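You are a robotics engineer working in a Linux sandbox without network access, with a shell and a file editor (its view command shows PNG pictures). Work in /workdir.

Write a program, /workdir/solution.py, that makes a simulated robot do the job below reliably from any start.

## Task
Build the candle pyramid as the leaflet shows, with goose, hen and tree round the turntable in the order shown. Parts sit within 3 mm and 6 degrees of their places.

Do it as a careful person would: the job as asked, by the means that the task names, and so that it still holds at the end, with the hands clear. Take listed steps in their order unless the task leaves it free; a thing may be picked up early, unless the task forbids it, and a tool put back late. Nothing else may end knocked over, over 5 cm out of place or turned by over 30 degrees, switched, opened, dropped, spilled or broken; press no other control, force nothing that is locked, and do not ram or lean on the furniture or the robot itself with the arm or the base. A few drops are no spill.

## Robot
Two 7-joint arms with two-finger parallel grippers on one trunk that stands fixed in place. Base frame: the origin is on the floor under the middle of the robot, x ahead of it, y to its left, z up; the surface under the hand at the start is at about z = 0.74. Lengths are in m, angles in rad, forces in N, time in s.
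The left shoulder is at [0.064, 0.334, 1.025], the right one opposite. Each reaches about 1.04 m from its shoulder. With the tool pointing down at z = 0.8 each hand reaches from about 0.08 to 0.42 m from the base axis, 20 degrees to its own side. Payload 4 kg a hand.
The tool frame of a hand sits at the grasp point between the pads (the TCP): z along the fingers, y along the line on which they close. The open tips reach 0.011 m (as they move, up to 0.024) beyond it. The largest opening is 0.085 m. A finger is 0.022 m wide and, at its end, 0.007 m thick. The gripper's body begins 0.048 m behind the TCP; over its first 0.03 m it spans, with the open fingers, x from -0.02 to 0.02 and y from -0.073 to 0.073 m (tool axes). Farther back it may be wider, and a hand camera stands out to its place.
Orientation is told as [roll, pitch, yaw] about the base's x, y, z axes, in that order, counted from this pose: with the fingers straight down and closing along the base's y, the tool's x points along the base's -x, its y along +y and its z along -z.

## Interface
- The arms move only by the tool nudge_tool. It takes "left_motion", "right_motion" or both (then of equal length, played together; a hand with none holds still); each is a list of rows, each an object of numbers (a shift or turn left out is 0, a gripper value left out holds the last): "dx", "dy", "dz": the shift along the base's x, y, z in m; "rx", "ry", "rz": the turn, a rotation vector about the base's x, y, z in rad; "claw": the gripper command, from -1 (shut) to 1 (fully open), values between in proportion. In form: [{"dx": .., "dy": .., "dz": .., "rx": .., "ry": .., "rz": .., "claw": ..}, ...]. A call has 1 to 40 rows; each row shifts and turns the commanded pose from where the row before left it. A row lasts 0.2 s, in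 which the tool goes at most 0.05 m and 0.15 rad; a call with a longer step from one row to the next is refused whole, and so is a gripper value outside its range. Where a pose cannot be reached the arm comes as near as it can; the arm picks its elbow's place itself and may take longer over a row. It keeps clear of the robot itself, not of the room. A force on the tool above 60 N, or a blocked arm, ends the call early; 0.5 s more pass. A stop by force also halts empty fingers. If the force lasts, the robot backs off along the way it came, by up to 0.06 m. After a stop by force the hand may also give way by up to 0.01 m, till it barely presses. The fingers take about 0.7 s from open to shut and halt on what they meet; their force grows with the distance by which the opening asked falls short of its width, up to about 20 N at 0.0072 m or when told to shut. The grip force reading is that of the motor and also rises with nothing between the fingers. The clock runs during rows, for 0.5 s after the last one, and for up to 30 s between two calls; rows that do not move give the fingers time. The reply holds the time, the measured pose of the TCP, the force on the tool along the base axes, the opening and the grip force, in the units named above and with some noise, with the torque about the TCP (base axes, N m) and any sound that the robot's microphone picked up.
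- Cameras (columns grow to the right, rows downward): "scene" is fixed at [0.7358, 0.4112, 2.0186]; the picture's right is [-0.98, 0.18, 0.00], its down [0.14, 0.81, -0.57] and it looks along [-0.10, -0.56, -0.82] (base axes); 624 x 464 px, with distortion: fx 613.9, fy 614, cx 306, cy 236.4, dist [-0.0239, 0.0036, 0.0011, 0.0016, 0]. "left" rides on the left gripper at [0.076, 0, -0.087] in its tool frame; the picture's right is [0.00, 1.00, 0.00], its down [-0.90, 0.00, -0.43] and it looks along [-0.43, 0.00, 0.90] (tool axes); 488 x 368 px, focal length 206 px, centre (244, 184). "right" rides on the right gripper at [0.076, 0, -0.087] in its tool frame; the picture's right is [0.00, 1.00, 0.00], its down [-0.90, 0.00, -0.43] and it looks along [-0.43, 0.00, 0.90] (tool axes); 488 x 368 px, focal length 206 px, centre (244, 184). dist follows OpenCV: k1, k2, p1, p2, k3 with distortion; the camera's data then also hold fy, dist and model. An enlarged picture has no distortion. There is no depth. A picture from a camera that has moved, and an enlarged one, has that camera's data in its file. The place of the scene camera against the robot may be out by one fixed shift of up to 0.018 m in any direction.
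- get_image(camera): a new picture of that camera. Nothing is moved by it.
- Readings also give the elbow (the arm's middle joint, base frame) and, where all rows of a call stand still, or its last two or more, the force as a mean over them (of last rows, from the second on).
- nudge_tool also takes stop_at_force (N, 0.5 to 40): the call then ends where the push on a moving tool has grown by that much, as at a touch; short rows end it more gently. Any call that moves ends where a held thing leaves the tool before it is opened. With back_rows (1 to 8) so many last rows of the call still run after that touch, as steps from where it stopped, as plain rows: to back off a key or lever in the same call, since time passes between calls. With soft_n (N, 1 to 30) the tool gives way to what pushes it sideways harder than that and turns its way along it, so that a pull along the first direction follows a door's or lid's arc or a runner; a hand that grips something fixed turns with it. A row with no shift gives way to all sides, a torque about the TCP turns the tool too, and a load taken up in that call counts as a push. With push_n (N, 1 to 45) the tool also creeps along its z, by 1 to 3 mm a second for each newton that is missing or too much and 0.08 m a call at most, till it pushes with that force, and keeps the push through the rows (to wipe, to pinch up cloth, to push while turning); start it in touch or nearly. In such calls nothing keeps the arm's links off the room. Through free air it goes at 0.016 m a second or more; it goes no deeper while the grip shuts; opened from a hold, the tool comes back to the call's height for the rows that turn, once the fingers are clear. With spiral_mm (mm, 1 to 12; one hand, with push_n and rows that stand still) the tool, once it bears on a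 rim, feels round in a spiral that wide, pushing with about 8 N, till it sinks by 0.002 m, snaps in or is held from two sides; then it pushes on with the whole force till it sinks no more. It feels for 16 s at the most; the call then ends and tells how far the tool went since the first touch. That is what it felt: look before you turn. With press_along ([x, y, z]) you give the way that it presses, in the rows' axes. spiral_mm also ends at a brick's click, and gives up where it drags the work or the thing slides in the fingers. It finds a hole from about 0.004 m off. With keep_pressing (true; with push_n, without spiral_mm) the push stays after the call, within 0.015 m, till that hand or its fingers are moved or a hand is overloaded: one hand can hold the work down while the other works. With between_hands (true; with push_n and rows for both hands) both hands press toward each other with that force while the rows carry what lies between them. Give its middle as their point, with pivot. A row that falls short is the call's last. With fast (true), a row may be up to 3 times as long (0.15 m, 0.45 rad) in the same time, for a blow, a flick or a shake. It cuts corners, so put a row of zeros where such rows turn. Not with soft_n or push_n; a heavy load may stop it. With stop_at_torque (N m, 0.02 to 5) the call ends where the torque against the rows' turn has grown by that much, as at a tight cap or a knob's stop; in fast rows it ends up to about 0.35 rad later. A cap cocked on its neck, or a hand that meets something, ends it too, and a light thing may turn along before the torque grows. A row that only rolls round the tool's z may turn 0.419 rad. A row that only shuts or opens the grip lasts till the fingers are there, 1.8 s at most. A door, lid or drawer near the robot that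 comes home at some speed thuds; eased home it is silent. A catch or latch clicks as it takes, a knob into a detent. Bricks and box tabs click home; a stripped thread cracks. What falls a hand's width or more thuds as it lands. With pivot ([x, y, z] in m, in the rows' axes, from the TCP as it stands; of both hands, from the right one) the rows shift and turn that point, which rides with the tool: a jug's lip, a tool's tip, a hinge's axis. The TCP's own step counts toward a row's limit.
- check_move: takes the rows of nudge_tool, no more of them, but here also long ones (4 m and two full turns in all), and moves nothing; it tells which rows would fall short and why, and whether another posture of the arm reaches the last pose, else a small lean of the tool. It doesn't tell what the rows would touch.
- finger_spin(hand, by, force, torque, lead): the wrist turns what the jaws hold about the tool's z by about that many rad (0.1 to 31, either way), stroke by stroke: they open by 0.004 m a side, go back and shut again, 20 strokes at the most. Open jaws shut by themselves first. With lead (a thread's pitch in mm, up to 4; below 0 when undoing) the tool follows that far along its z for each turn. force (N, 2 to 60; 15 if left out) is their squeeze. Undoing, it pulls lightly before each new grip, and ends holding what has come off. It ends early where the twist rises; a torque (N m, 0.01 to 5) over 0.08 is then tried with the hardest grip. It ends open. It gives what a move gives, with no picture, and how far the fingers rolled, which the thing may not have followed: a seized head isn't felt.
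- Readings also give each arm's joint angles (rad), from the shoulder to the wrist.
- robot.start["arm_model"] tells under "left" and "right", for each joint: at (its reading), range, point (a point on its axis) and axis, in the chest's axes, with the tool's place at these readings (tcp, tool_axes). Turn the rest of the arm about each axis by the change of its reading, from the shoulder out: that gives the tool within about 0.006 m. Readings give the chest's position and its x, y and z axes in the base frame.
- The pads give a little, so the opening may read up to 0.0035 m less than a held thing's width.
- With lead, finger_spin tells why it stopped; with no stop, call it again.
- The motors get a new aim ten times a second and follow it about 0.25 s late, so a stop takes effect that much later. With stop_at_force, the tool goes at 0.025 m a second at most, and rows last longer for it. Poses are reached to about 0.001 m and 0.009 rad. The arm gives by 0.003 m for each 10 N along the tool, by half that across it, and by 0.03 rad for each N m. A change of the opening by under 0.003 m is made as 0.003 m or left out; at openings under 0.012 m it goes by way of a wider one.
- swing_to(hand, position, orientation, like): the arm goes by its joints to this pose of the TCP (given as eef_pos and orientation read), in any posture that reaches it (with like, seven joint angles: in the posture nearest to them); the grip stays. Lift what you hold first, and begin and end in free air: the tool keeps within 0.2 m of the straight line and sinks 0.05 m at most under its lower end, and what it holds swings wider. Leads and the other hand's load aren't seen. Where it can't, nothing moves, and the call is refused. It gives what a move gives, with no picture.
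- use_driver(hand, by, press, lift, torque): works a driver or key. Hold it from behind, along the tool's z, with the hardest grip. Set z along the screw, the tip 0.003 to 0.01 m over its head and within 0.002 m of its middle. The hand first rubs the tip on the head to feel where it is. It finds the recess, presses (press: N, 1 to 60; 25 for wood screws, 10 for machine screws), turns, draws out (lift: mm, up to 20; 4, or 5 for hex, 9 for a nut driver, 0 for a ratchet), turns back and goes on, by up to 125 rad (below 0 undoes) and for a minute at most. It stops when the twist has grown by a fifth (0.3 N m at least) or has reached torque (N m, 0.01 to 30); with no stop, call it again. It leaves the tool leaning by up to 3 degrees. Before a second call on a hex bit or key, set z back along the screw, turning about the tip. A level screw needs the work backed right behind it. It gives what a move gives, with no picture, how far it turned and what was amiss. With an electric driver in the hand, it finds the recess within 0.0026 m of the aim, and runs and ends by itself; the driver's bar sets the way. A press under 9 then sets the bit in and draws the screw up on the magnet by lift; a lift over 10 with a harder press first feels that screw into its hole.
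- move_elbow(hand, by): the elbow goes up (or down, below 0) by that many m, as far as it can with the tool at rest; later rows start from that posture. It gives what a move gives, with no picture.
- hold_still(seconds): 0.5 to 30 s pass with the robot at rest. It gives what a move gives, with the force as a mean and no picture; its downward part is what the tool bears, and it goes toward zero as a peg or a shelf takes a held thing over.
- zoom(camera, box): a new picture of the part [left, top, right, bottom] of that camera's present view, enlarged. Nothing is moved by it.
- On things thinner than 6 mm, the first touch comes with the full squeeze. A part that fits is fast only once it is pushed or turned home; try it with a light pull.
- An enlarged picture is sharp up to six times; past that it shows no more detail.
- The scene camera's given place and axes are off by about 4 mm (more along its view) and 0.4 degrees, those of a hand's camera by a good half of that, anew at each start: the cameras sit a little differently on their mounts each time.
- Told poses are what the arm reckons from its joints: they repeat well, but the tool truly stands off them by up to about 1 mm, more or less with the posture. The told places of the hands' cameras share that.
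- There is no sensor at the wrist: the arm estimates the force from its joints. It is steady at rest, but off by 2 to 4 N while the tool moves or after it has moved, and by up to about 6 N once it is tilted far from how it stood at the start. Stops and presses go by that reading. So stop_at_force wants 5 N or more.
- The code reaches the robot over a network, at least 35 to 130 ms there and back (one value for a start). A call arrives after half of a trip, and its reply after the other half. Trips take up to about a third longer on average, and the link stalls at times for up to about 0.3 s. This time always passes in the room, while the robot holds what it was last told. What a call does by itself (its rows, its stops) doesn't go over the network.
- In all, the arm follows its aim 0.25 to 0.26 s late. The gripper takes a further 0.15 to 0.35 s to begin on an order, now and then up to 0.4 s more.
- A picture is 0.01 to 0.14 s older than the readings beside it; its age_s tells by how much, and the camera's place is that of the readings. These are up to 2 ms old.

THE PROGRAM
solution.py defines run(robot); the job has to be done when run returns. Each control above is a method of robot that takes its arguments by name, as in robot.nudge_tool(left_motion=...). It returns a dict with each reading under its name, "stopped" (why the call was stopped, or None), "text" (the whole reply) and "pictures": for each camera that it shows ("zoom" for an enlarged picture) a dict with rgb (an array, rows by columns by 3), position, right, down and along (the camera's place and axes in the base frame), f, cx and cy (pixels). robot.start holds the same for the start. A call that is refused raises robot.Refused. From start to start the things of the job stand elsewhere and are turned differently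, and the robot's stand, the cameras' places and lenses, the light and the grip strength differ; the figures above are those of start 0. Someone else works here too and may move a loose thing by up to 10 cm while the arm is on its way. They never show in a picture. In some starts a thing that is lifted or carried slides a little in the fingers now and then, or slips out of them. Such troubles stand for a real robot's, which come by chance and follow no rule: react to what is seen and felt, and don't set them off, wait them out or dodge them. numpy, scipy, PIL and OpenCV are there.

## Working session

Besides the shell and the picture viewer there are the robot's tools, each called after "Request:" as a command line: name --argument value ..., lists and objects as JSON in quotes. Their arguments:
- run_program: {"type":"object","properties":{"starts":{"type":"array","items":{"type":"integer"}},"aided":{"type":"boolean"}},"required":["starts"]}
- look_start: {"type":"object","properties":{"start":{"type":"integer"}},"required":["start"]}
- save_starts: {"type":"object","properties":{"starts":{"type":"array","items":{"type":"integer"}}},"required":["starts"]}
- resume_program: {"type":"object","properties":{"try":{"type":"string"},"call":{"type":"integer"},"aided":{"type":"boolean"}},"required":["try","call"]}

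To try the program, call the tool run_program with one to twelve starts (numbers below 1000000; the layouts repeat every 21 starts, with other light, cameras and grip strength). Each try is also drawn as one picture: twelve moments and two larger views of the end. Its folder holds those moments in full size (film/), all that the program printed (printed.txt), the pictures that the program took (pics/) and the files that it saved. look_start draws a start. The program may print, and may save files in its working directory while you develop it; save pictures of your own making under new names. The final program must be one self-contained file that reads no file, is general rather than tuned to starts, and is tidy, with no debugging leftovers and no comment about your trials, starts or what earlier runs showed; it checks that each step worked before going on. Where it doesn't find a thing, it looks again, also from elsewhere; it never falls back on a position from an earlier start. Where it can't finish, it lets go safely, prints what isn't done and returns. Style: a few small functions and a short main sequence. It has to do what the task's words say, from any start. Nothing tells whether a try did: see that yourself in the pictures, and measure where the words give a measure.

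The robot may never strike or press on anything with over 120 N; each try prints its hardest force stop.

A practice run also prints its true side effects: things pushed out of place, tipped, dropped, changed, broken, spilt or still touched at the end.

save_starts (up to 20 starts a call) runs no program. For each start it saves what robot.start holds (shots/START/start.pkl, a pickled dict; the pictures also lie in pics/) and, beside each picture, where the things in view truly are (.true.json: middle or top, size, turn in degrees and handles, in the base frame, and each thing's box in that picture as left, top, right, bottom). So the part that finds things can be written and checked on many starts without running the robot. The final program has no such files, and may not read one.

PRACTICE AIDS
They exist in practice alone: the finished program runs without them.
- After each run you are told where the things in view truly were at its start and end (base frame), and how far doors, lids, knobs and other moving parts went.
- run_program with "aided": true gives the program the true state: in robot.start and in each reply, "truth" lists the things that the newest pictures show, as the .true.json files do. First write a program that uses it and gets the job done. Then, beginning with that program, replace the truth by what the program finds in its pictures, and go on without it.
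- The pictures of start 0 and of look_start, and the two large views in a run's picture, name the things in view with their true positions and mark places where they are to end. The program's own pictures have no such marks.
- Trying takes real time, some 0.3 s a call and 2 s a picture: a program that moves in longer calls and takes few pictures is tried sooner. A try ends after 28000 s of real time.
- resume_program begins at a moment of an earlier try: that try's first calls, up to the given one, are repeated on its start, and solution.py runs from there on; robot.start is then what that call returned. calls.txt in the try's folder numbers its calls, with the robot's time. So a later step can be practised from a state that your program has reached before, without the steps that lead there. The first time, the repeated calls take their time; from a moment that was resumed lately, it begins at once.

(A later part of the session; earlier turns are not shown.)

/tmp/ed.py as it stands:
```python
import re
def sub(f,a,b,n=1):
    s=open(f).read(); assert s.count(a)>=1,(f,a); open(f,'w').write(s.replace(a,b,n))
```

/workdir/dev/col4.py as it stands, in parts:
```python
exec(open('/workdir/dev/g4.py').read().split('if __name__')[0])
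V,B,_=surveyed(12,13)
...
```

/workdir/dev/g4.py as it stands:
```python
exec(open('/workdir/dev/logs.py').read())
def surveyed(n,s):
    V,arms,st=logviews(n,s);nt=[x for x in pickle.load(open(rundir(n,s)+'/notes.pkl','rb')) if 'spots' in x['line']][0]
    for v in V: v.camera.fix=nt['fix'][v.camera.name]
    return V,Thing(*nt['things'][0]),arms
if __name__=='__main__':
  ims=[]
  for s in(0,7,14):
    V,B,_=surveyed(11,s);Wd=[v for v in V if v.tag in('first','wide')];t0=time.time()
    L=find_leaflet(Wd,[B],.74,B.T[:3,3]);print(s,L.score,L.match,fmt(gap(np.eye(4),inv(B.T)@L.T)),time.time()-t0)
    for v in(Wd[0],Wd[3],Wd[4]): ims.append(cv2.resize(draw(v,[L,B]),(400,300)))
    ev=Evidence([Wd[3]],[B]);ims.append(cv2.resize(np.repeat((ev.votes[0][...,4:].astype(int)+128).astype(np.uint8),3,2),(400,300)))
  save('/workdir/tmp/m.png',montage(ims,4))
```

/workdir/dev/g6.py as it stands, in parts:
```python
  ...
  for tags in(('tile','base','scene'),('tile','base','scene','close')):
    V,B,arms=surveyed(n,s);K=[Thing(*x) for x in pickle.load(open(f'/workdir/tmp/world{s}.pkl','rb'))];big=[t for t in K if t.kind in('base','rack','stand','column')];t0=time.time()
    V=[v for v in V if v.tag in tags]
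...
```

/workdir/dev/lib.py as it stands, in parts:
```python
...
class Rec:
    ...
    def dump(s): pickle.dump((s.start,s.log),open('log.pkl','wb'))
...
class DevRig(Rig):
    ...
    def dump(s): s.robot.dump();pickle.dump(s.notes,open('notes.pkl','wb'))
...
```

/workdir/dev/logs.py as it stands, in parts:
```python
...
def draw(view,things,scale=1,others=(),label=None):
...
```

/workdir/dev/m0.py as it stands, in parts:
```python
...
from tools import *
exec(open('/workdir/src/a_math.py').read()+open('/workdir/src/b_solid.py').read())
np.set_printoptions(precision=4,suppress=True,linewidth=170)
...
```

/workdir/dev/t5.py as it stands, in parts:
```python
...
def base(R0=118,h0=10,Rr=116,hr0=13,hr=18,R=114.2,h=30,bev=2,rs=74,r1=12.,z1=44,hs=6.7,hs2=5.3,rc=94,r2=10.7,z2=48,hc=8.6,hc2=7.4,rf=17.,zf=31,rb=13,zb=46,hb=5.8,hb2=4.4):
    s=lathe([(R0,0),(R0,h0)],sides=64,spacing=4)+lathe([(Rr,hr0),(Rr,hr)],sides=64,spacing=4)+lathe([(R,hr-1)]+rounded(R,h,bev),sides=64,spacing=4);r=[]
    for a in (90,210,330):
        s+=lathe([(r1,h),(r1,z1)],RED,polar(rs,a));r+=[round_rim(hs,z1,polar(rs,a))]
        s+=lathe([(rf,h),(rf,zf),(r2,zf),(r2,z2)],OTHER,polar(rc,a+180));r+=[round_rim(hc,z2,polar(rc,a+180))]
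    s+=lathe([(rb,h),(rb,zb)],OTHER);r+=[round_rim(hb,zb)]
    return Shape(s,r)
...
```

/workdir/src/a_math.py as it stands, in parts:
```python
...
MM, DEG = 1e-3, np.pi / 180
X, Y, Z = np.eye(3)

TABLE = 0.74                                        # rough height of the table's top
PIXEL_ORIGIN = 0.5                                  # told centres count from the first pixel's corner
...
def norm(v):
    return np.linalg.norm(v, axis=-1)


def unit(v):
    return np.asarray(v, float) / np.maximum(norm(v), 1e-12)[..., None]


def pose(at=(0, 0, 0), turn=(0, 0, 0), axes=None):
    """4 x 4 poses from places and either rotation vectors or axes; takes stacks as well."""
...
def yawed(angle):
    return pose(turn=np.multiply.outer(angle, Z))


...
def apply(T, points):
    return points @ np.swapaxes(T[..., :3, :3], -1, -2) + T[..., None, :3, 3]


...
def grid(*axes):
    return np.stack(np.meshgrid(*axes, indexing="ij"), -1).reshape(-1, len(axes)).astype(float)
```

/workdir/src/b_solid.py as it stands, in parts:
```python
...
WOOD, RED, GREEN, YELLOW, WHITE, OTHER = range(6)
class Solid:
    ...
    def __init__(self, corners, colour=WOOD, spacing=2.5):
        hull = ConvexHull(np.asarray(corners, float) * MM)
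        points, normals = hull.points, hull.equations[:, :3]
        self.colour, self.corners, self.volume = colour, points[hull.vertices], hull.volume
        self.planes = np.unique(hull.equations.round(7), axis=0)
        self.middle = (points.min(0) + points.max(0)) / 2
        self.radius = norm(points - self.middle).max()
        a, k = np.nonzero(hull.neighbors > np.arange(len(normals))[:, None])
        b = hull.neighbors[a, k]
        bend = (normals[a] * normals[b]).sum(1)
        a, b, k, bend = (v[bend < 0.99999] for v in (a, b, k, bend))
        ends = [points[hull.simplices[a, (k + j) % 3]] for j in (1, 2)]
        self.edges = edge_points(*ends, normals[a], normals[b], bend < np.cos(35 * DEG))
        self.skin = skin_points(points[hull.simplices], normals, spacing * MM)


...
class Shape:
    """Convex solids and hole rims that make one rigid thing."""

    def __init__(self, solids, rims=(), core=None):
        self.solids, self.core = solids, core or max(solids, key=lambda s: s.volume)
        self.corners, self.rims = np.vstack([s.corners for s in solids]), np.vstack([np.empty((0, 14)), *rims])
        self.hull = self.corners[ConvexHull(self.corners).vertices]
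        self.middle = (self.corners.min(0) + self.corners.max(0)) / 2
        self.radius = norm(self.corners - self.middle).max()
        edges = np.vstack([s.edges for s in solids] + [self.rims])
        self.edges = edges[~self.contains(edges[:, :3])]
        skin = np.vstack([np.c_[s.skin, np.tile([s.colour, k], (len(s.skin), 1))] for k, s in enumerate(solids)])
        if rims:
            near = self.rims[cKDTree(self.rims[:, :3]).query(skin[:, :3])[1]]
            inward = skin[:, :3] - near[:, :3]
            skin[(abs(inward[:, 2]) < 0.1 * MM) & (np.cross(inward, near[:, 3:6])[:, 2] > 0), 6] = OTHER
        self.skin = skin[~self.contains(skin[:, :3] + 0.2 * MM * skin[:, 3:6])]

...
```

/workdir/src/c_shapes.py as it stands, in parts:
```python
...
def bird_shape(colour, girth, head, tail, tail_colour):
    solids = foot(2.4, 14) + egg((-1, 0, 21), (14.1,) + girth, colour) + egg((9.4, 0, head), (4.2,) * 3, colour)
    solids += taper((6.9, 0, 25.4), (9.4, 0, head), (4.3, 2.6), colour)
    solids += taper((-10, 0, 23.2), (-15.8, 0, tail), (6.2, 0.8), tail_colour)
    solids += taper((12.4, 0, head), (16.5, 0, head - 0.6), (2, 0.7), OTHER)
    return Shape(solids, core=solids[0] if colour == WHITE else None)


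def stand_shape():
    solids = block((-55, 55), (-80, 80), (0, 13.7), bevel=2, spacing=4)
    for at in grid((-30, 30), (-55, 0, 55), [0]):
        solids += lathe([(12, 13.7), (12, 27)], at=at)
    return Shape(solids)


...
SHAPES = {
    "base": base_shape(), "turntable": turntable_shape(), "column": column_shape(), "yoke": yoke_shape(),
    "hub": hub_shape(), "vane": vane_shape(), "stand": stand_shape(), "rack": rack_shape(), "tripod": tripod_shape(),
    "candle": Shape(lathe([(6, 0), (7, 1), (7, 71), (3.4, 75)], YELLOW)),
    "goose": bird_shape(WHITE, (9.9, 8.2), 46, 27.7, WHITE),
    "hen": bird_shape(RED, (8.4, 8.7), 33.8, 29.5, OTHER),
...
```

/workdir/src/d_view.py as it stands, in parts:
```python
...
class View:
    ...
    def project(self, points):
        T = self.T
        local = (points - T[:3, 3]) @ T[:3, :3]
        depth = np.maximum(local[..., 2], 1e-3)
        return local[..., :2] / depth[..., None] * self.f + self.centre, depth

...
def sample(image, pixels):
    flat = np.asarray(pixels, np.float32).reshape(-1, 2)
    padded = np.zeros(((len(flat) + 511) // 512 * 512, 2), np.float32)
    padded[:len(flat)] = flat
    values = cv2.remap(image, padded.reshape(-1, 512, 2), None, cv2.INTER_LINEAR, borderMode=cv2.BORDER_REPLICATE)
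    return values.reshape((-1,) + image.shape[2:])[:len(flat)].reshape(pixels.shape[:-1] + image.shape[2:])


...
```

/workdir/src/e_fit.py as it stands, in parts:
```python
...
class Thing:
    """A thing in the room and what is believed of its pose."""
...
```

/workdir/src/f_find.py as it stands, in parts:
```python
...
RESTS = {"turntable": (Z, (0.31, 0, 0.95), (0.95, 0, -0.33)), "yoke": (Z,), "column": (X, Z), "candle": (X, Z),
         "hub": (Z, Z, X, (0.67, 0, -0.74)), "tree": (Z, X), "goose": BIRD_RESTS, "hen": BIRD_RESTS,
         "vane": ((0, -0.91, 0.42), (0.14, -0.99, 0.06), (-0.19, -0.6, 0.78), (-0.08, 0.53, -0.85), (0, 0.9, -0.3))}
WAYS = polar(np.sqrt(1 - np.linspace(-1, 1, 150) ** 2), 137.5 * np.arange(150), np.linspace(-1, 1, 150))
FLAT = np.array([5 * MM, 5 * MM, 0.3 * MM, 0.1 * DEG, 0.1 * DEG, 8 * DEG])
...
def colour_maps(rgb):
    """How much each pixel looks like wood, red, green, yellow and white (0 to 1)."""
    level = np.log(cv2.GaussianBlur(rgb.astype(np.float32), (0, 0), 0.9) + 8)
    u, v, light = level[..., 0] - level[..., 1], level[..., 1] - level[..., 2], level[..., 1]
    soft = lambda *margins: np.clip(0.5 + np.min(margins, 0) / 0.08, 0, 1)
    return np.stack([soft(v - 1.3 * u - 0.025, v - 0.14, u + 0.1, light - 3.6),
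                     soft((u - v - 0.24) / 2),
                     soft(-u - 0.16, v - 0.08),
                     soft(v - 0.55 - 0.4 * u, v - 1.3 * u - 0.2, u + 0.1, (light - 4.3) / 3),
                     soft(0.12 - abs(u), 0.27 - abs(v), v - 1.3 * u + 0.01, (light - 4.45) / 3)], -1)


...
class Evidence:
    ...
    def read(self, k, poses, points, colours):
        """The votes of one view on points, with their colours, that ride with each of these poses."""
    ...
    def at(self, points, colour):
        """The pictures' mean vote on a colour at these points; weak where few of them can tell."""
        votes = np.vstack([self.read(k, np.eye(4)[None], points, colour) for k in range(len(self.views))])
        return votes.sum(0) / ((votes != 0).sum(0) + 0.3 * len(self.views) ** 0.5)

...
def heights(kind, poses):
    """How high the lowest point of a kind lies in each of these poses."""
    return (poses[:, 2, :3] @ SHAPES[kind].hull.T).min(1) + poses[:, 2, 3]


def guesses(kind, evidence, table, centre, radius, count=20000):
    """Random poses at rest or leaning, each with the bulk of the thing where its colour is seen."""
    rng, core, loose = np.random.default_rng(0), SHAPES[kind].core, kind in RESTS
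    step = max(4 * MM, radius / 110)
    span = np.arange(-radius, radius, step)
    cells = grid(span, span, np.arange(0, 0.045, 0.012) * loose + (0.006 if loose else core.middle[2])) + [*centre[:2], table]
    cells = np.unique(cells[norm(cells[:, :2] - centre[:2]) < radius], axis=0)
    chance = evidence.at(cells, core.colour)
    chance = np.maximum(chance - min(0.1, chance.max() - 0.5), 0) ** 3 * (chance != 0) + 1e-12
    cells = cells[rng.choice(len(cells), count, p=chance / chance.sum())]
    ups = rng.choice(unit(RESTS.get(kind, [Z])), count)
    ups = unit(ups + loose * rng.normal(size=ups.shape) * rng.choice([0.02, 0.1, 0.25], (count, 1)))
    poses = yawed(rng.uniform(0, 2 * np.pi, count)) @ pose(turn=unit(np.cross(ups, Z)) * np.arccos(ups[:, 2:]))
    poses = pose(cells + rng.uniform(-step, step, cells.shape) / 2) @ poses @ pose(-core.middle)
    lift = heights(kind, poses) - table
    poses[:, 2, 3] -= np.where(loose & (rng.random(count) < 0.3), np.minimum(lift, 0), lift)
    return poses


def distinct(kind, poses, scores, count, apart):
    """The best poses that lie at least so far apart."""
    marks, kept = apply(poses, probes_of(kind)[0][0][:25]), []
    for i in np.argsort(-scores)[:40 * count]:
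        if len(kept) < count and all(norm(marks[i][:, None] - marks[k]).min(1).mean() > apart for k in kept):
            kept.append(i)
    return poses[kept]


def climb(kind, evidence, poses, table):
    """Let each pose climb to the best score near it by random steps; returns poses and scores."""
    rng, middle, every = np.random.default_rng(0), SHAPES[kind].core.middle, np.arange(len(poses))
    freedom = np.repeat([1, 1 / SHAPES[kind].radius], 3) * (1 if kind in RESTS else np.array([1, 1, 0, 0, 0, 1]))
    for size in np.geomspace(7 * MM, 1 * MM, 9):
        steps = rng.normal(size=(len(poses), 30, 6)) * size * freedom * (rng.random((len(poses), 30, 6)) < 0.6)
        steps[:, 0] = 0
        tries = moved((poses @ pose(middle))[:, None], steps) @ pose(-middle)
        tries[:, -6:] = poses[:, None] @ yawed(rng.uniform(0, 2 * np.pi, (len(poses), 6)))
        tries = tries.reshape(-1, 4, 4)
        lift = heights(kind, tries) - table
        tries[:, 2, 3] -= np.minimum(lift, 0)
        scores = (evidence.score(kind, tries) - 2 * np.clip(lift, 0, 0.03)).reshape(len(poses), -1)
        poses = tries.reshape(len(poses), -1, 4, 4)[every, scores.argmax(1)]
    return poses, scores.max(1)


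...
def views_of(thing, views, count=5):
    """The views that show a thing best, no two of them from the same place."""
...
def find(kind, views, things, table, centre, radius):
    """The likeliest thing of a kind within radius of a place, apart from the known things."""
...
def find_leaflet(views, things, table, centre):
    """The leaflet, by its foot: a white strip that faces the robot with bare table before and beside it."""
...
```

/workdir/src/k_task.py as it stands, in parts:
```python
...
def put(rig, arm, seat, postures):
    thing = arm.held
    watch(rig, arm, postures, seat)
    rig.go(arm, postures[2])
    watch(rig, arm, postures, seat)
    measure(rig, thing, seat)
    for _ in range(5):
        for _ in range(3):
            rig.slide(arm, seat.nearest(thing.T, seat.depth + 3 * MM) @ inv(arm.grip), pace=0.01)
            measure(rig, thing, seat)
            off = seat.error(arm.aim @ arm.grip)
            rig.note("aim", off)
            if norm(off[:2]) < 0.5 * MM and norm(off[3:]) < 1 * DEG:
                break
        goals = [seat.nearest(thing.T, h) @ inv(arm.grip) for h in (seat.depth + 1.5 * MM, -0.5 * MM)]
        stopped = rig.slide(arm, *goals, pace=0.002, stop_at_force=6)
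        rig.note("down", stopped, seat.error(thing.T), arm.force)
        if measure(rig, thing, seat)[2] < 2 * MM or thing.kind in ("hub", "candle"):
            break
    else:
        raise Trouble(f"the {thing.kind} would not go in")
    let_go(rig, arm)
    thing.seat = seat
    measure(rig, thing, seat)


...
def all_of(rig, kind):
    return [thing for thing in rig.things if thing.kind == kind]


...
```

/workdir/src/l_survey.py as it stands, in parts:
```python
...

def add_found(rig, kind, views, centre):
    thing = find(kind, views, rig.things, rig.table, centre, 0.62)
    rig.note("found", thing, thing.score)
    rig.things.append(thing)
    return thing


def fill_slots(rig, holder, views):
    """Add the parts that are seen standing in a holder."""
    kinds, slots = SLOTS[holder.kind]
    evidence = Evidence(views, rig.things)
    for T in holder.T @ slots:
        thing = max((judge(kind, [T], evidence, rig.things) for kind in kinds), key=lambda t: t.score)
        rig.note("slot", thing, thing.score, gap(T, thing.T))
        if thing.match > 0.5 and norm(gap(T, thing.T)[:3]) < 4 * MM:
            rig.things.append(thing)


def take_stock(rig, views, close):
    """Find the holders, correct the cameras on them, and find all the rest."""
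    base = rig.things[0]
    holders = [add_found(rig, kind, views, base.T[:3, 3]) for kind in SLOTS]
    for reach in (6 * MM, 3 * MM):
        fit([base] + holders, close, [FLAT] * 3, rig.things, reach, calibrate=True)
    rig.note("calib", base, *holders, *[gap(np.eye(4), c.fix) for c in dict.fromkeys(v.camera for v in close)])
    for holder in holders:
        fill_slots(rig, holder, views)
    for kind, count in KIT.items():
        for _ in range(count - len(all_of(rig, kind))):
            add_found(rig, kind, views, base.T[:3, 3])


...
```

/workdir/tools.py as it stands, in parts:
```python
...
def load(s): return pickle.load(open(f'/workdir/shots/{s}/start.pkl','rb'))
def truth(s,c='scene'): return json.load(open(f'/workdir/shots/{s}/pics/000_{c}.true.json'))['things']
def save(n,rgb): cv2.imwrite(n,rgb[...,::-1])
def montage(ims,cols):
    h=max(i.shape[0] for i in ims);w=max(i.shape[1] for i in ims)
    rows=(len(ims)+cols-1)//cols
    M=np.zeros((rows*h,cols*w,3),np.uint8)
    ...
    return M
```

View /workdir/tmp/m.png

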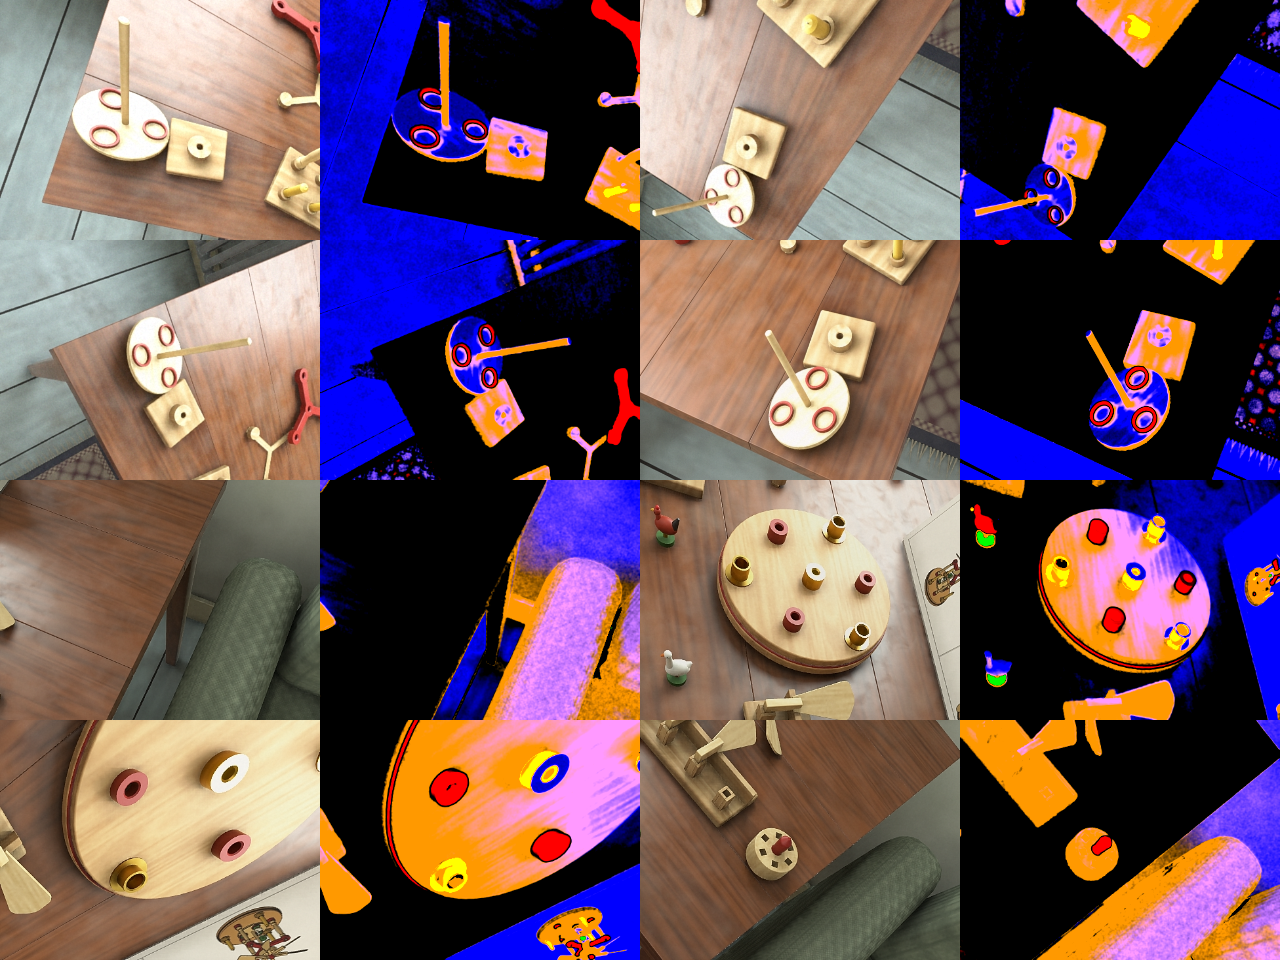

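```bash
cd /workdir; cat > /tmp/e.py <<'E'
exec(open('/workdir/dev/ed.py').read())
f='/workdir/src/f_find.py'
sub(f,"""    return np.stack([soft(v - 1.3 * u - 0.025, v - 0.14, u + 0.1, light - 3.6),""",
"""    glaring = soft(2 * (light - 5.52), v + 0.05)
    return np.stack([np.maximum(soft(v - 1.3 * u - 0.025, v - 0.14, u + 0.1, light - 3.6), 0.8 * glaring),""")
a=open(f).read();i=a.index('def guesses');j=a.index('def distinct')
a=a[:i]+'''def guesses(kind, evidence, table, centre, radius, count=20000):
    """Random poses at rest or leaning, each with a point of its most telling colour where that colour is seen."""
    skin, colour, loose = SHAPES[kind].skin, TELLING.get(kind, WOOD), kind in RESTS
    step = max(4 * MM, radius / 110)
    span = np.arange(-radius, radius, step)
    cells = grid(span, span, np.arange(0.006, 0.055, 0.012)) + [*centre[:2], table]
    cells = cells[norm(cells[:, :2] - centre[:2]) < radius]
    chance = evidence.at(cells, colour)
    chance = np.maximum(chance - min(0.1, chance.max() - 0.5), 0) ** 3 * (chance != 0) + 1e-12
    patch = np.unique(np.round(cells[:, :2] / 0.12), axis=0, return_inverse=True)[1].ravel()
    chance /= np.bincount(patch, chance)[patch] ** 0.6
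    cells = cells[CHANCE.choice(len(cells), count, p=chance / chance.sum())]
    ups = CHANCE.choice(unit(RESTS.get(kind, [Z])), count)
    ups = unit(ups + loose * CHANCE.normal(size=ups.shape) * CHANCE.choice([0.02, 0.1, 0.25], (count, 1)))
    poses = yawed(CHANCE.uniform(0, 2 * np.pi, count)) @ pose(turn=unit(np.cross(ups, Z)) * np.arccos(ups[:, 2:]))
    marks = CHANCE.choice(skin[skin[:, 6] == colour, :3], count)
    poses = pose(cells + CHANCE.uniform(-step, step, cells.shape) / 2) @ poses @ pose(-marks)
    lift = heights(kind, poses) - table
    poses[:, 2, 3] -= np.where(loose & (CHANCE.random(count) < 0.3), np.minimum(lift, 0), lift)
    return poses


'''+a[j:]
open(f,'w').write(a)
sub(f,"rng, middle, every = np.random.default_rng(0), SHAPES[kind].core.middle, np.arange(len(poses))","middle, every = SHAPES[kind].skin[:, :3].mean(0), np.arange(len(poses))")
sub(f,"steps = rng.normal(size=(len(poses), 30, 6)) * size * freedom * (rng.random((len(poses), 30, 6)) < 0.6)","steps = CHANCE.normal(size=(len(poses), 30, 6)) * size * freedom * (CHANCE.random((len(poses), 30, 6)) < 0.6)")
sub(f,"yawed(rng.uniform(0, 2 * np.pi, (len(poses), 6)))","yawed(CHANCE.uniform(0, 2 * np.pi, (len(poses), 6)))")
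sub(f,"WAYS = polar",'TELLING = {"turntable": RED, "yoke": RED, "hub": RED, "hen": RED, "goose": GREEN, "tree": GREEN, "candle": YELLOW}\nWAYS = polar')
sub('/workdir/src/a_math.py',"X, Y, Z = np.eye(3)\n","X, Y, Z = np.eye(3)\nCHANCE = np.random.default_rng(0)\n")
b='/workdir/src/b_solid.py'
sub(b,"def __init__(self, solids, rims=(), core=None):\n        self.solids, self.core = solids, core or max(solids, key=lambda s: s.volume)","def __init__(self, solids, rims=()):\n        self.solids = solids")
sub(b,"self.colour, self.corners, self.volume = colour, points[hull.vertices], hull.volume","self.colour, self.corners = colour, points[hull.vertices]")
sub('/workdir/src/c_shapes.py',"Shape(solids, core=solids[0] if colour == WHITE else None)","Shape(solids)")
l='/workdir/src/l_survey.py'
a=open(l).read();i=a.index('def add_found');j=a.index('def fill_slots')
a=a[:i]+'''def add_found(rig, kind, views, centre, radius=0.62):
    """Add the likeliest thing of a kind, if the pictures leave no doubt of it."""
    thing = find(kind, views, rig.things, rig.table, centre, radius)
    rig.note("found", thing, thing.score - thing.match)
    if thing.match > SURE:
        rig.things.append(thing)
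        return thing


'''+a[j:]
i=a.index('    for kind, count in KIT')
a=a[:i]+'''    for _ in range(3):
        for kind, count in KIT.items():
            while len(all_of(rig, kind)) < count and add_found(rig, kind, views, base.T[:3, 3]):
                pass


SURE = 0.6
KIT = {"yoke": 1, "turntable": 1, "hub": 1, "tree": 1, "hen": 1, "goose": 1, "block": 1, "tripod": 1, "vane": 6,
       "column": 3, "candle": 3}
'''
open(l,'w').write(a)
E
python3 /tmp/e.py; grep -n "core\|volume" src/*.py
cat > dev/g5.py <<'E'
exec(open('/workdir/dev/g4.py').read().split('if __name__')[0])
DATA={0:11,7:11,14:11,1:12,5:12,13:12,**{s:13 for s in(3,4,6,8,9,10,11,12,15,16,17,18)}}
def mid(t):
    P=apply(t.T,t.shape.hull);return (P.min(0)+P.max(0))/2
def err(t,s):
    tr=[x for x in truth(s%21) if KIND[x['name']]==t.kind]
    if not tr: return 0
    c=[apply(t.T,t.shape.middle[None])[0],mid(t)];return round(1000*min(norm(p-x['centre']) for x in tr for p in c))
class Stub:
    def __init__(s): s.table=.74;s.lines=[];s.fails=[]
    def note(s,*a):
        s.lines.append(' '.join(map(fmt,a)))
        if a[0]=='found' and a[1].match<=SURE: s.fails.append(f'{a[1].kind[:4]}{a[1].match:.2f}')
def tile(V,K,t,size=160):
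    m=apply(t.T,t.shape.middle[None])[0];vs=views_of(t,V,1)
    if not vs: return np.zeros((size,size,3),np.uint8)
    v=vs[0];p,d=v.project(m);r=int(1.2*t.shape.radius*v.f/d)+4;im=np.pad(draw(v,[t],2,K),((4*r,4*r),(4*r,4*r),(0,0)));p=(2*p+4*r).astype(int)
    im=cv2.resize(im[p[1]-2*r:p[1]+2*r,p[0]-2*r:p[0]+2*r],(size,size),interpolation=cv2.INTER_AREA);cv2.putText(im,f'{t.kind} {t.match:.2f}',(3,14),0,.5,(0,255,0),1);return im
def overlay(V,K,name): save(name,montage([tile(V,K,t) for t in K if t.kind not in('base','leaflet','column','candle')],8))
if __name__=='__main__':
  for s in eval(sys.argv[1]):
    V,B,_=surveyed(DATA[s],s);Wd=[v for v in V if v.tag in('first','wide')];rig=Stub();K=rig.things=[B];t0=time.time();K.append(find_leaflet(Wd,K,.74,B.T[:3,3]))
    close=[v for v in V if v.tag in('tile','base','scene')]
    try: take_stock(rig,close+Wd,close)
    except Exception as e: print('EXC',repr(e))
    miss=[k for k,c in KIT.items() for _ in range(c-len(all_of(rig,k)))]
    print(s,round(time.time()-t0),'s MISS',miss,'weak:',' '.join(f'{t.kind[:4]} {t.score-t.match:.2f}+{t.match:.2f} e{err(t,s)}' for t in K[2:] if t.match<.7 or (err(t,s)>4 and t.kind not in('vane','yoke'))),'| fails',' '.join(rig.fails),flush=True);pickle.dump([(t.kind,t.T) for t in K],open(f'/workdir/tmp/world{s}.pkl','wb'))
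    pickle.dump({v.camera.name:v.camera.fix for v in V},open(f'/workdir/tmp/fix{s}.pkl','wb'))
    open(f'/workdir/tmp/stock{s}.txt','w').write('\n'.join(rig.lines));overlay(close,K,f'/workdir/tmp/o{s}.png')
E
export OPENBLAS_NUM_THREADS=1; (timeout 570 python3 dev/g5.py "[1,5,13,0,7,14,3]" & timeout 570 python3 dev/g5.py "[4,6,8,9,10,11,12]"; wait)
```

```text
src/e_fit.py:10:        self.seat, self.match, self.score = None, 0.0, 0.0
src/f_find.py:97:    def score(self, kind, poses, count=None):
src/f_find.py:139:def distinct(kind, poses, scores, count, apart):
src/f_find.py:142:    for i in np.argsort(-scores)[:40 * count]:
src/f_find.py:149:    """Let each pose climb to the best score near it by random steps; returns poses and scores."""
src/f_find.py:160:        scores = (evidence.score(kind, tries) - 2 * np.clip(lift, 0, 0.03)).reshape(len(poses), -1)
src/f_find.py:161:        poses = tries.reshape(len(poses), -1, 4, 4)[every, scores.argmax(1)]
src/f_find.py:162:    return poses, scores.max(1)
src/f_find.py:203:        thing.score = thing.match + evidence.score(kind, thing.T[None])[0]
src/f_find.py:204:        if not best or thing.score > best.score:
src/f_find.py:213:    poses = poses[np.argsort(-evidence.score(kind, poses, 40))[:2000]]
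src/f_find.py:214:    poses, scores = climb(kind, evidence, distinct(kind, poses, evidence.score(kind, poses), 20, 3 * MM), table)
src/f_find.py:215:    good = scores > scores.max() - 0.15
src/f_find.py:216:    poses = distinct(kind, poses[good], scores[good], 4, 2 * MM)
src/l_survey.py:52:    rig.note("found", thing, thing.score - thing.match)
src/l_survey.py:63:        thing = max((judge(kind, [T], evidence, rig.things) for kind in kinds), key=lambda t: t.score)
src/l_survey.py:64:        rig.note("slot", thing, thing.score, gap(T, thing.T))
1 78 s MISS ['turntable'] weak: bloc 0.59+0.67 e0 | fails turn0.24 turn0.40 turn0.04
4 90 s MISS [] weak:  | fails 
5 88 s MISS [] weak:  | fails turn0.49
6 77 s MISS [] weak:  | fails 
EXC AttributeError("'NoneType' object has no attribute 'shape'")
13 13 s MISS ['yoke', 'turntable', 'hub', 'tree', 'hen', 'goose', 'block', 'tripod', 'vane', 'vane', 'vane', 'vane', 'vane', 'vane', 'column', 'column', 'column', 'candle', 'candle', 'candle'] weak:  | fails rack0.47
0 63 s MISS ['block', 'vane'] weak: rack 0.66+0.70 e0 colu 0.22+0.69 e1 | fails bloc0.26 vane0.38 bloc0.26 vane0.40 bloc0.25 vane0.44
8 86 s MISS [] weak: rack 0.69+0.69 e0 | fails goos0.29 goos0.32
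EXC AttributeError("'NoneType' object has no attribute 'shape'")
7 12 s MISS ['yoke', 'turntable', 'hub', 'tree', 'hen', 'goose', 'block', 'tripod', 'vane', 'vane', 'vane', 'vane', 'vane', 'vane', 'column', 'column', 'column', 'candle', 'candle', 'candle'] weak:  | fails rack0.59
EXC AttributeError("'NoneType' object has no attribute 'shape'")
9 13 s MISS ['yoke', 'turntable', 'hub', 'tree', 'hen', 'goose', 'block', 'tripod', 'vane', 'vane', 'vane', 'vane', 'vane', 'vane', 'column', 'column', 'column', 'candle', 'candle', 'candle'] weak:  | fails rack0.51
14 48 s MISS ['vane'] weak: stan 0.68+0.54 e0 rack 0.69+0.60 e0 cand 0.25+0.66 e2 colu 0.25+0.65 e2 tree 0.46+0.66 e1 hen 0.28+0.69 e3 goos 0.38+0.64 e0 vane 0.44+0.64 e4 vane 0.30+0.64 e141 | fails vane0.51 vane0.06 vane0.15
10 90 s MISS ['goose'] weak:  | fails goos0.29 trip0.13 goos0.34 goos0.28
3 100 s MISS [] weak: rack 0.63+0.70 e0 turn 0.42+0.64 e6 | fails goos0.00 vane0.54
11 79 s MISS ['vane'] weak: rack 0.71+0.68 e0 | fails vane0.28 vane0.29 vane0.29
12 85 s MISS [] weak:  | fails 
```

```bash
cd /workdir; cat > dev/g8.py <<'E'
exec(open('/workdir/dev/g5.py').read().split("if __name__=='__main__':\n  for s in")[0])
ims=[]
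for s in (13,7,9):
    V,B,_=surveyed(DATA[s],s);Wd=[v for v in V if v.tag in('first','wide')];K=[B];K.append(find_leaflet(Wd,K,.74,B.T[:3,3]))
    close=[v for v in V if v.tag in('tile','base','scene')]
    for i in range(3):
        t=find('rack',close+Wd,K,.74,B.T[:3,3],.62);print(s,fmt(t),t.score-t.match,fmt(gap(np.eye(4),t.T)));ims.append(tile(close,K,t,400))
save('/workdir/tmp/m.png',montage(ims,3))
E
python3 dev/g8.py
```

```text
13 rack(0.59) 0.6507871539485215 [685.9 -307.7 739.9 | 0.0 0.0 2.9]
13 rack(0.59) 0.6507871539485215 [685.9 -307.7 739.9 | 0.0 0.0 2.9]
13 rack(0.59) 0.6502797806030927 [685.9 -307.6 739.9 | 0.0 0.0 2.9]
7 rack(0.60) 0.554018383327975 [624.0 397.4 739.7 | 0.0 0.0 52.5]
7 rack(0.67) 0.5517291973864464 [620.5 400.0 739.7 | 0.0 0.0 52.5]
7 rack(0.67) 0.5501541297495268 [620.3 400.0 739.7 | 0.0 0.0 52.5]
9 rack(0.58) 0.638750194169567 [369.7 -596.2 739.8 | -0.0 0.0 -38.7]
9 rack(0.71) 0.6483928351661549 [367.1 -599.3 739.7 | 0.0 0.0 -38.9]
9 rack(0.71) 0.64802287512846 [367.1 -599.3 739.6 | 0.0 0.0 -38.9]
```

View /workdir/tmp/m.png

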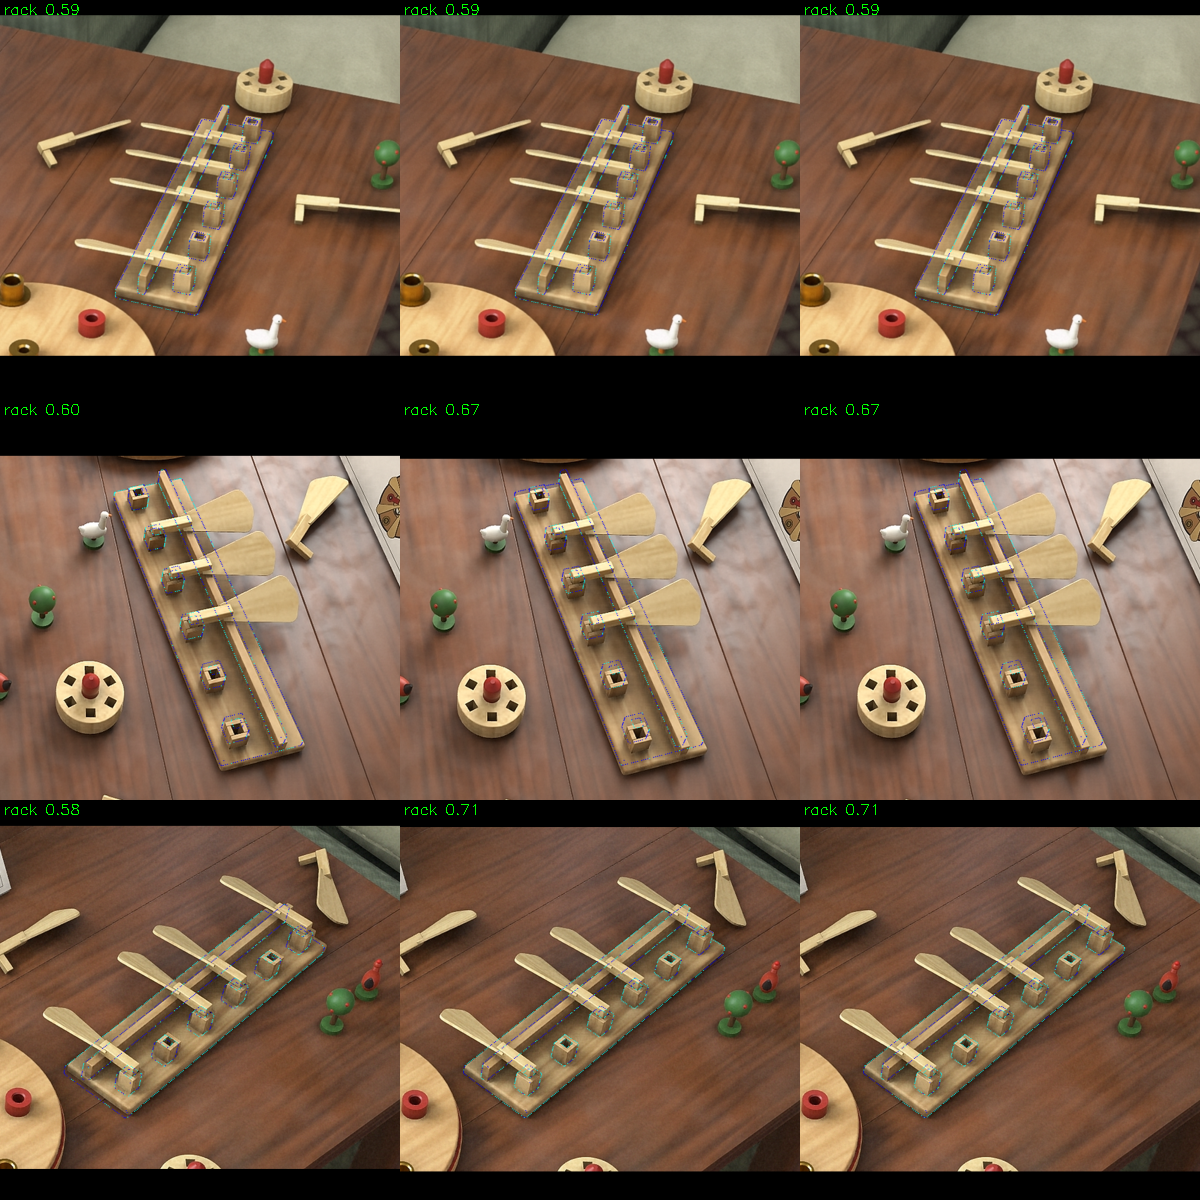

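```bash
cd /workdir; cat > dev/g8.py <<'E'
exec(open('/workdir/dev/g5.py').read().split("if __name__=='__main__':\n  for s in")[0])
def stocked(s):
    V,B,_=surveyed(DATA[s],s);fx=pickle.load(open(f'/workdir/tmp/fix{s}.pkl','rb'))
    for v in V: v.camera.fix=fx[v.camera.name]
    return [v for v in V if v.tag in('tile','base','scene','first','wide')],[Thing(*t) for t in pickle.load(open(f'/workdir/tmp/world{s}.pkl','rb'))]
def crop(v,K,p,R,size=300):
    c,d=v.project(np.array(p));r=int(R*v.f/d);im=np.pad(draw(v,K,2),((4*r,4*r),(4*r,4*r),(0,0)));c=(2*c+4*r).astype(int)
    return cv2.resize(im[c[1]-2*r:c[1]+2*r,c[0]-2*r:c[0]+2*r],(size,size),interpolation=cv2.INTER_AREA)
if __name__=='__main__':
  ims=[]
  for s,kind in eval(sys.argv[1]):
    V,K=stocked(s)
    if kind=='vane': p=all_of(type('r',(),{'things':K}),'rack')[0].T[:3,3];R=.27
    else: p=[x for x in truth(s) if KIND[x['name']]==kind][0]['centre'];R=1.5*SHAPES[kind].radius
    vs=views_of(Thing('hub',pose(p)),V,3);ims+=[crop(v,K,p,R,400) for v in vs]
  save('/workdir/tmp/m.png',montage(ims,3))
E
python3 dev/g8.py "[(0,'vane'),(11,'vane'),(14,'vane')]"; cp tmp/m.png tmp/m1.png; python3 dev/g8.py "[(1,'turntable'),(10,'goose')]"
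```

```text
(no output)
```

View /workdir/tmp/m1.png

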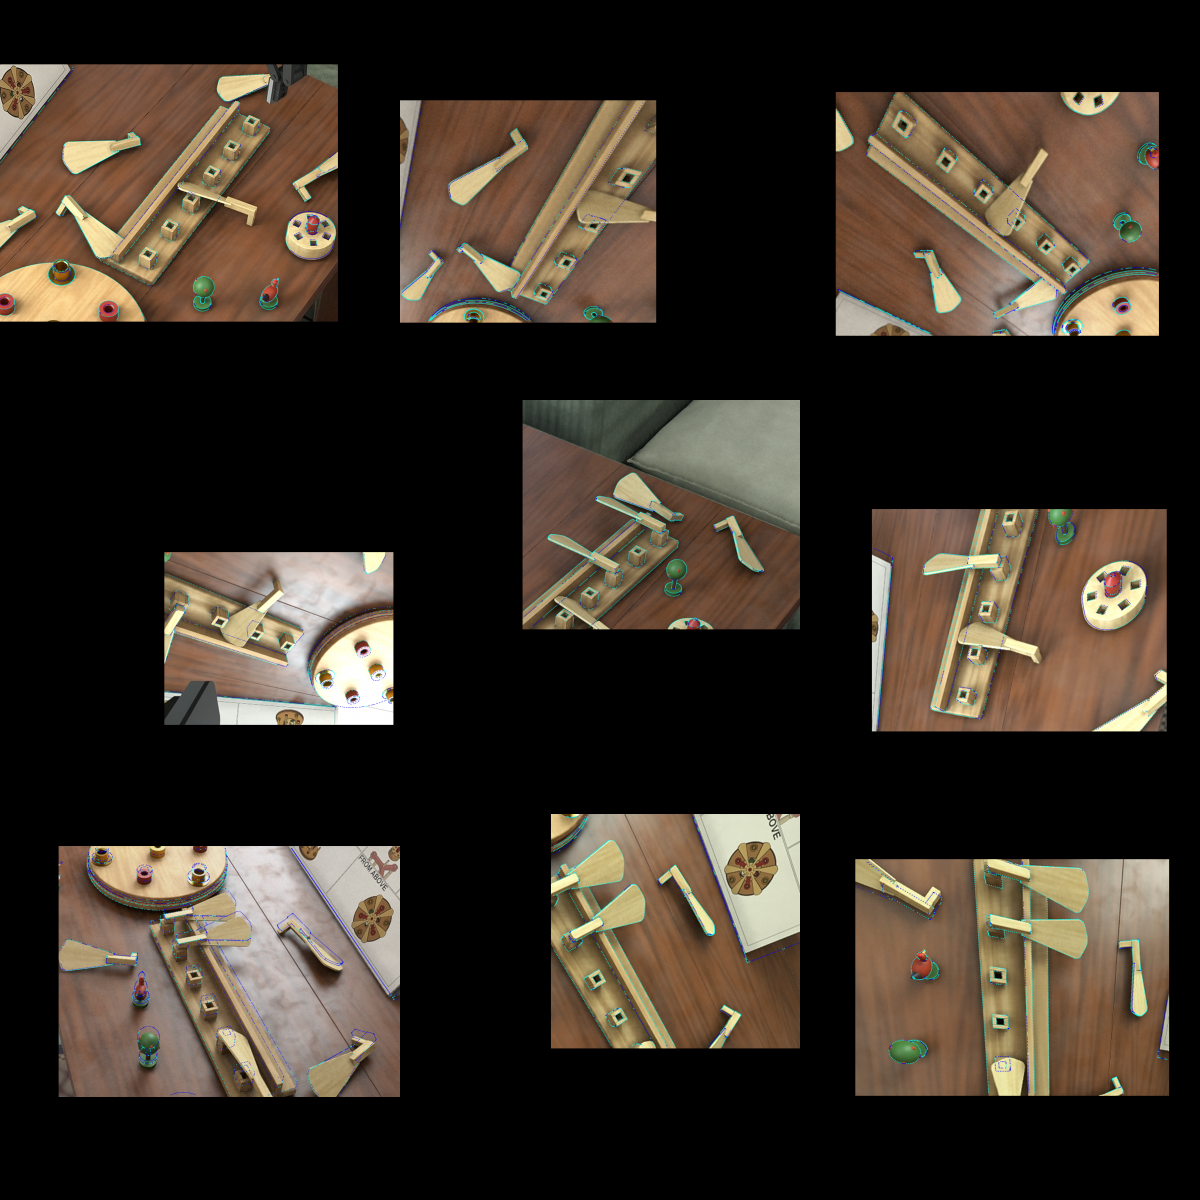

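View /workdir/tmp/m.png

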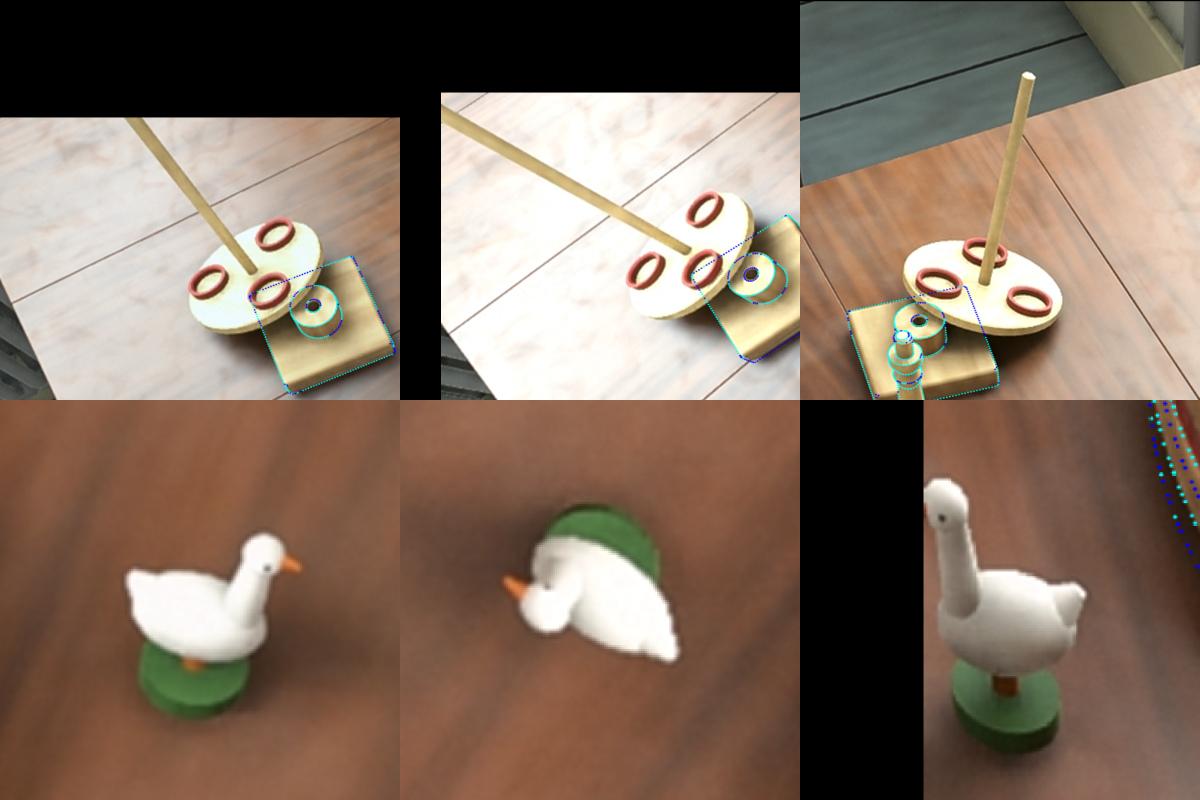

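```bash
cd /workdir; cat > dev/col5.py <<'E'
exec(open('/workdir/dev/g8.py').read().split("if __name__=='__main__':\n  ims")[0])
for s in (1,3,4,5,6,8,10,11,12):
    V,K=stocked(s);g=[x for x in truth(s) if 'goose' in x['name']][0];p=np.array(g['centre'])+[0,0,-.002];out=[]
    for v in views_of(Thing('hub',pose(p)),V,5):
        L=np.log(cv2.GaussianBlur(v.rgb.astype(np.float32),(0,0),.9)+8);c=sample(L,v.project(p[None])[0])[0];u,w=c[0]-c[1],c[1]-c[2];out.append(f'{v.camera.name[0]} u{u:.2f} v{w:.2f} d{w-1.3*u:.2f} L{c[1]:.1f}')
    print(s,' | '.join(out))
E
python3 dev/col5.py
```

```text
1 r u0.03 v0.08 d0.04 L5.4 | r u0.00 v0.05 d0.05 L5.6 | s u-0.03 v0.05 d0.09 L5.5 | r u-0.00 v0.04 d0.04 L5.6 | l u-0.06 v0.03 d0.10 L5.5
3 s u-0.02 v0.02 d0.05 L5.5 | r u-0.00 v0.04 d0.04 L5.2 | r u-0.02 v0.03 d0.06 L5.3 | r u-0.03 v0.02 d0.05 L5.5 | r u-0.02 v0.01 d0.03 L5.5
4 r u-0.00 v0.00 d0.00 L5.6 | r u0.00 v0.04 d0.04 L5.3 | s u-0.00 v0.03 d0.03 L5.6 | r u-0.01 v0.03 d0.05 L5.4 | l u-0.01 v0.01 d0.02 L5.6
5 r u0.00 v0.00 d0.00 L5.6 | s u-0.03 v-0.01 d0.02 L5.5 | r u-0.00 v0.04 d0.04 L5.4 | r u-0.00 v0.00 d0.00 L5.6 | r u-0.00 v0.00 d0.00 L5.6
6 r u0.04 v0.09 d0.03 L5.2 | r u0.03 v0.06 d0.03 L5.5 | r u0.02 v0.06 d0.03 L5.5 | r u0.01 v0.05 d0.03 L5.5 | s u0.01 v0.06 d0.05 L5.3
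8 l u-0.01 v0.04 d0.06 L5.5 | s u0.00 v-0.00 d-0.00 L5.6 | l u-0.00 v0.03 d0.03 L5.5 | l u-0.00 v0.00 d0.00 L5.6 | r u-0.00 v0.00 d0.00 L5.6
10 s u0.01 v0.00 d-0.02 L5.6 | r u0.01 v0.02 d0.01 L5.6 | r u0.03 v0.07 d0.02 L5.2 | r u0.02 v0.03 d0.00 L5.5 | l u0.02 v-0.02 d-0.04 L5.5
11 s u-0.02 v-0.02 d0.01 L5.5 | l u-0.02 v0.02 d0.06 L5.5 | r u-0.01 v0.00 d0.02 L5.6 | r u-0.03 v0.01 d0.05 L5.6 | l u-0.01 v0.00 d0.02 L5.6
12 s u0.14 v0.28 d0.09 L5.4 | r u-0.02 v0.03 d0.05 L5.5 | r u-0.02 v0.02 d0.04 L5.6 | r u-0.02 v-0.00 d0.02 L5.5 | l u-0.03 v0.03 d0.07 L5.5
```

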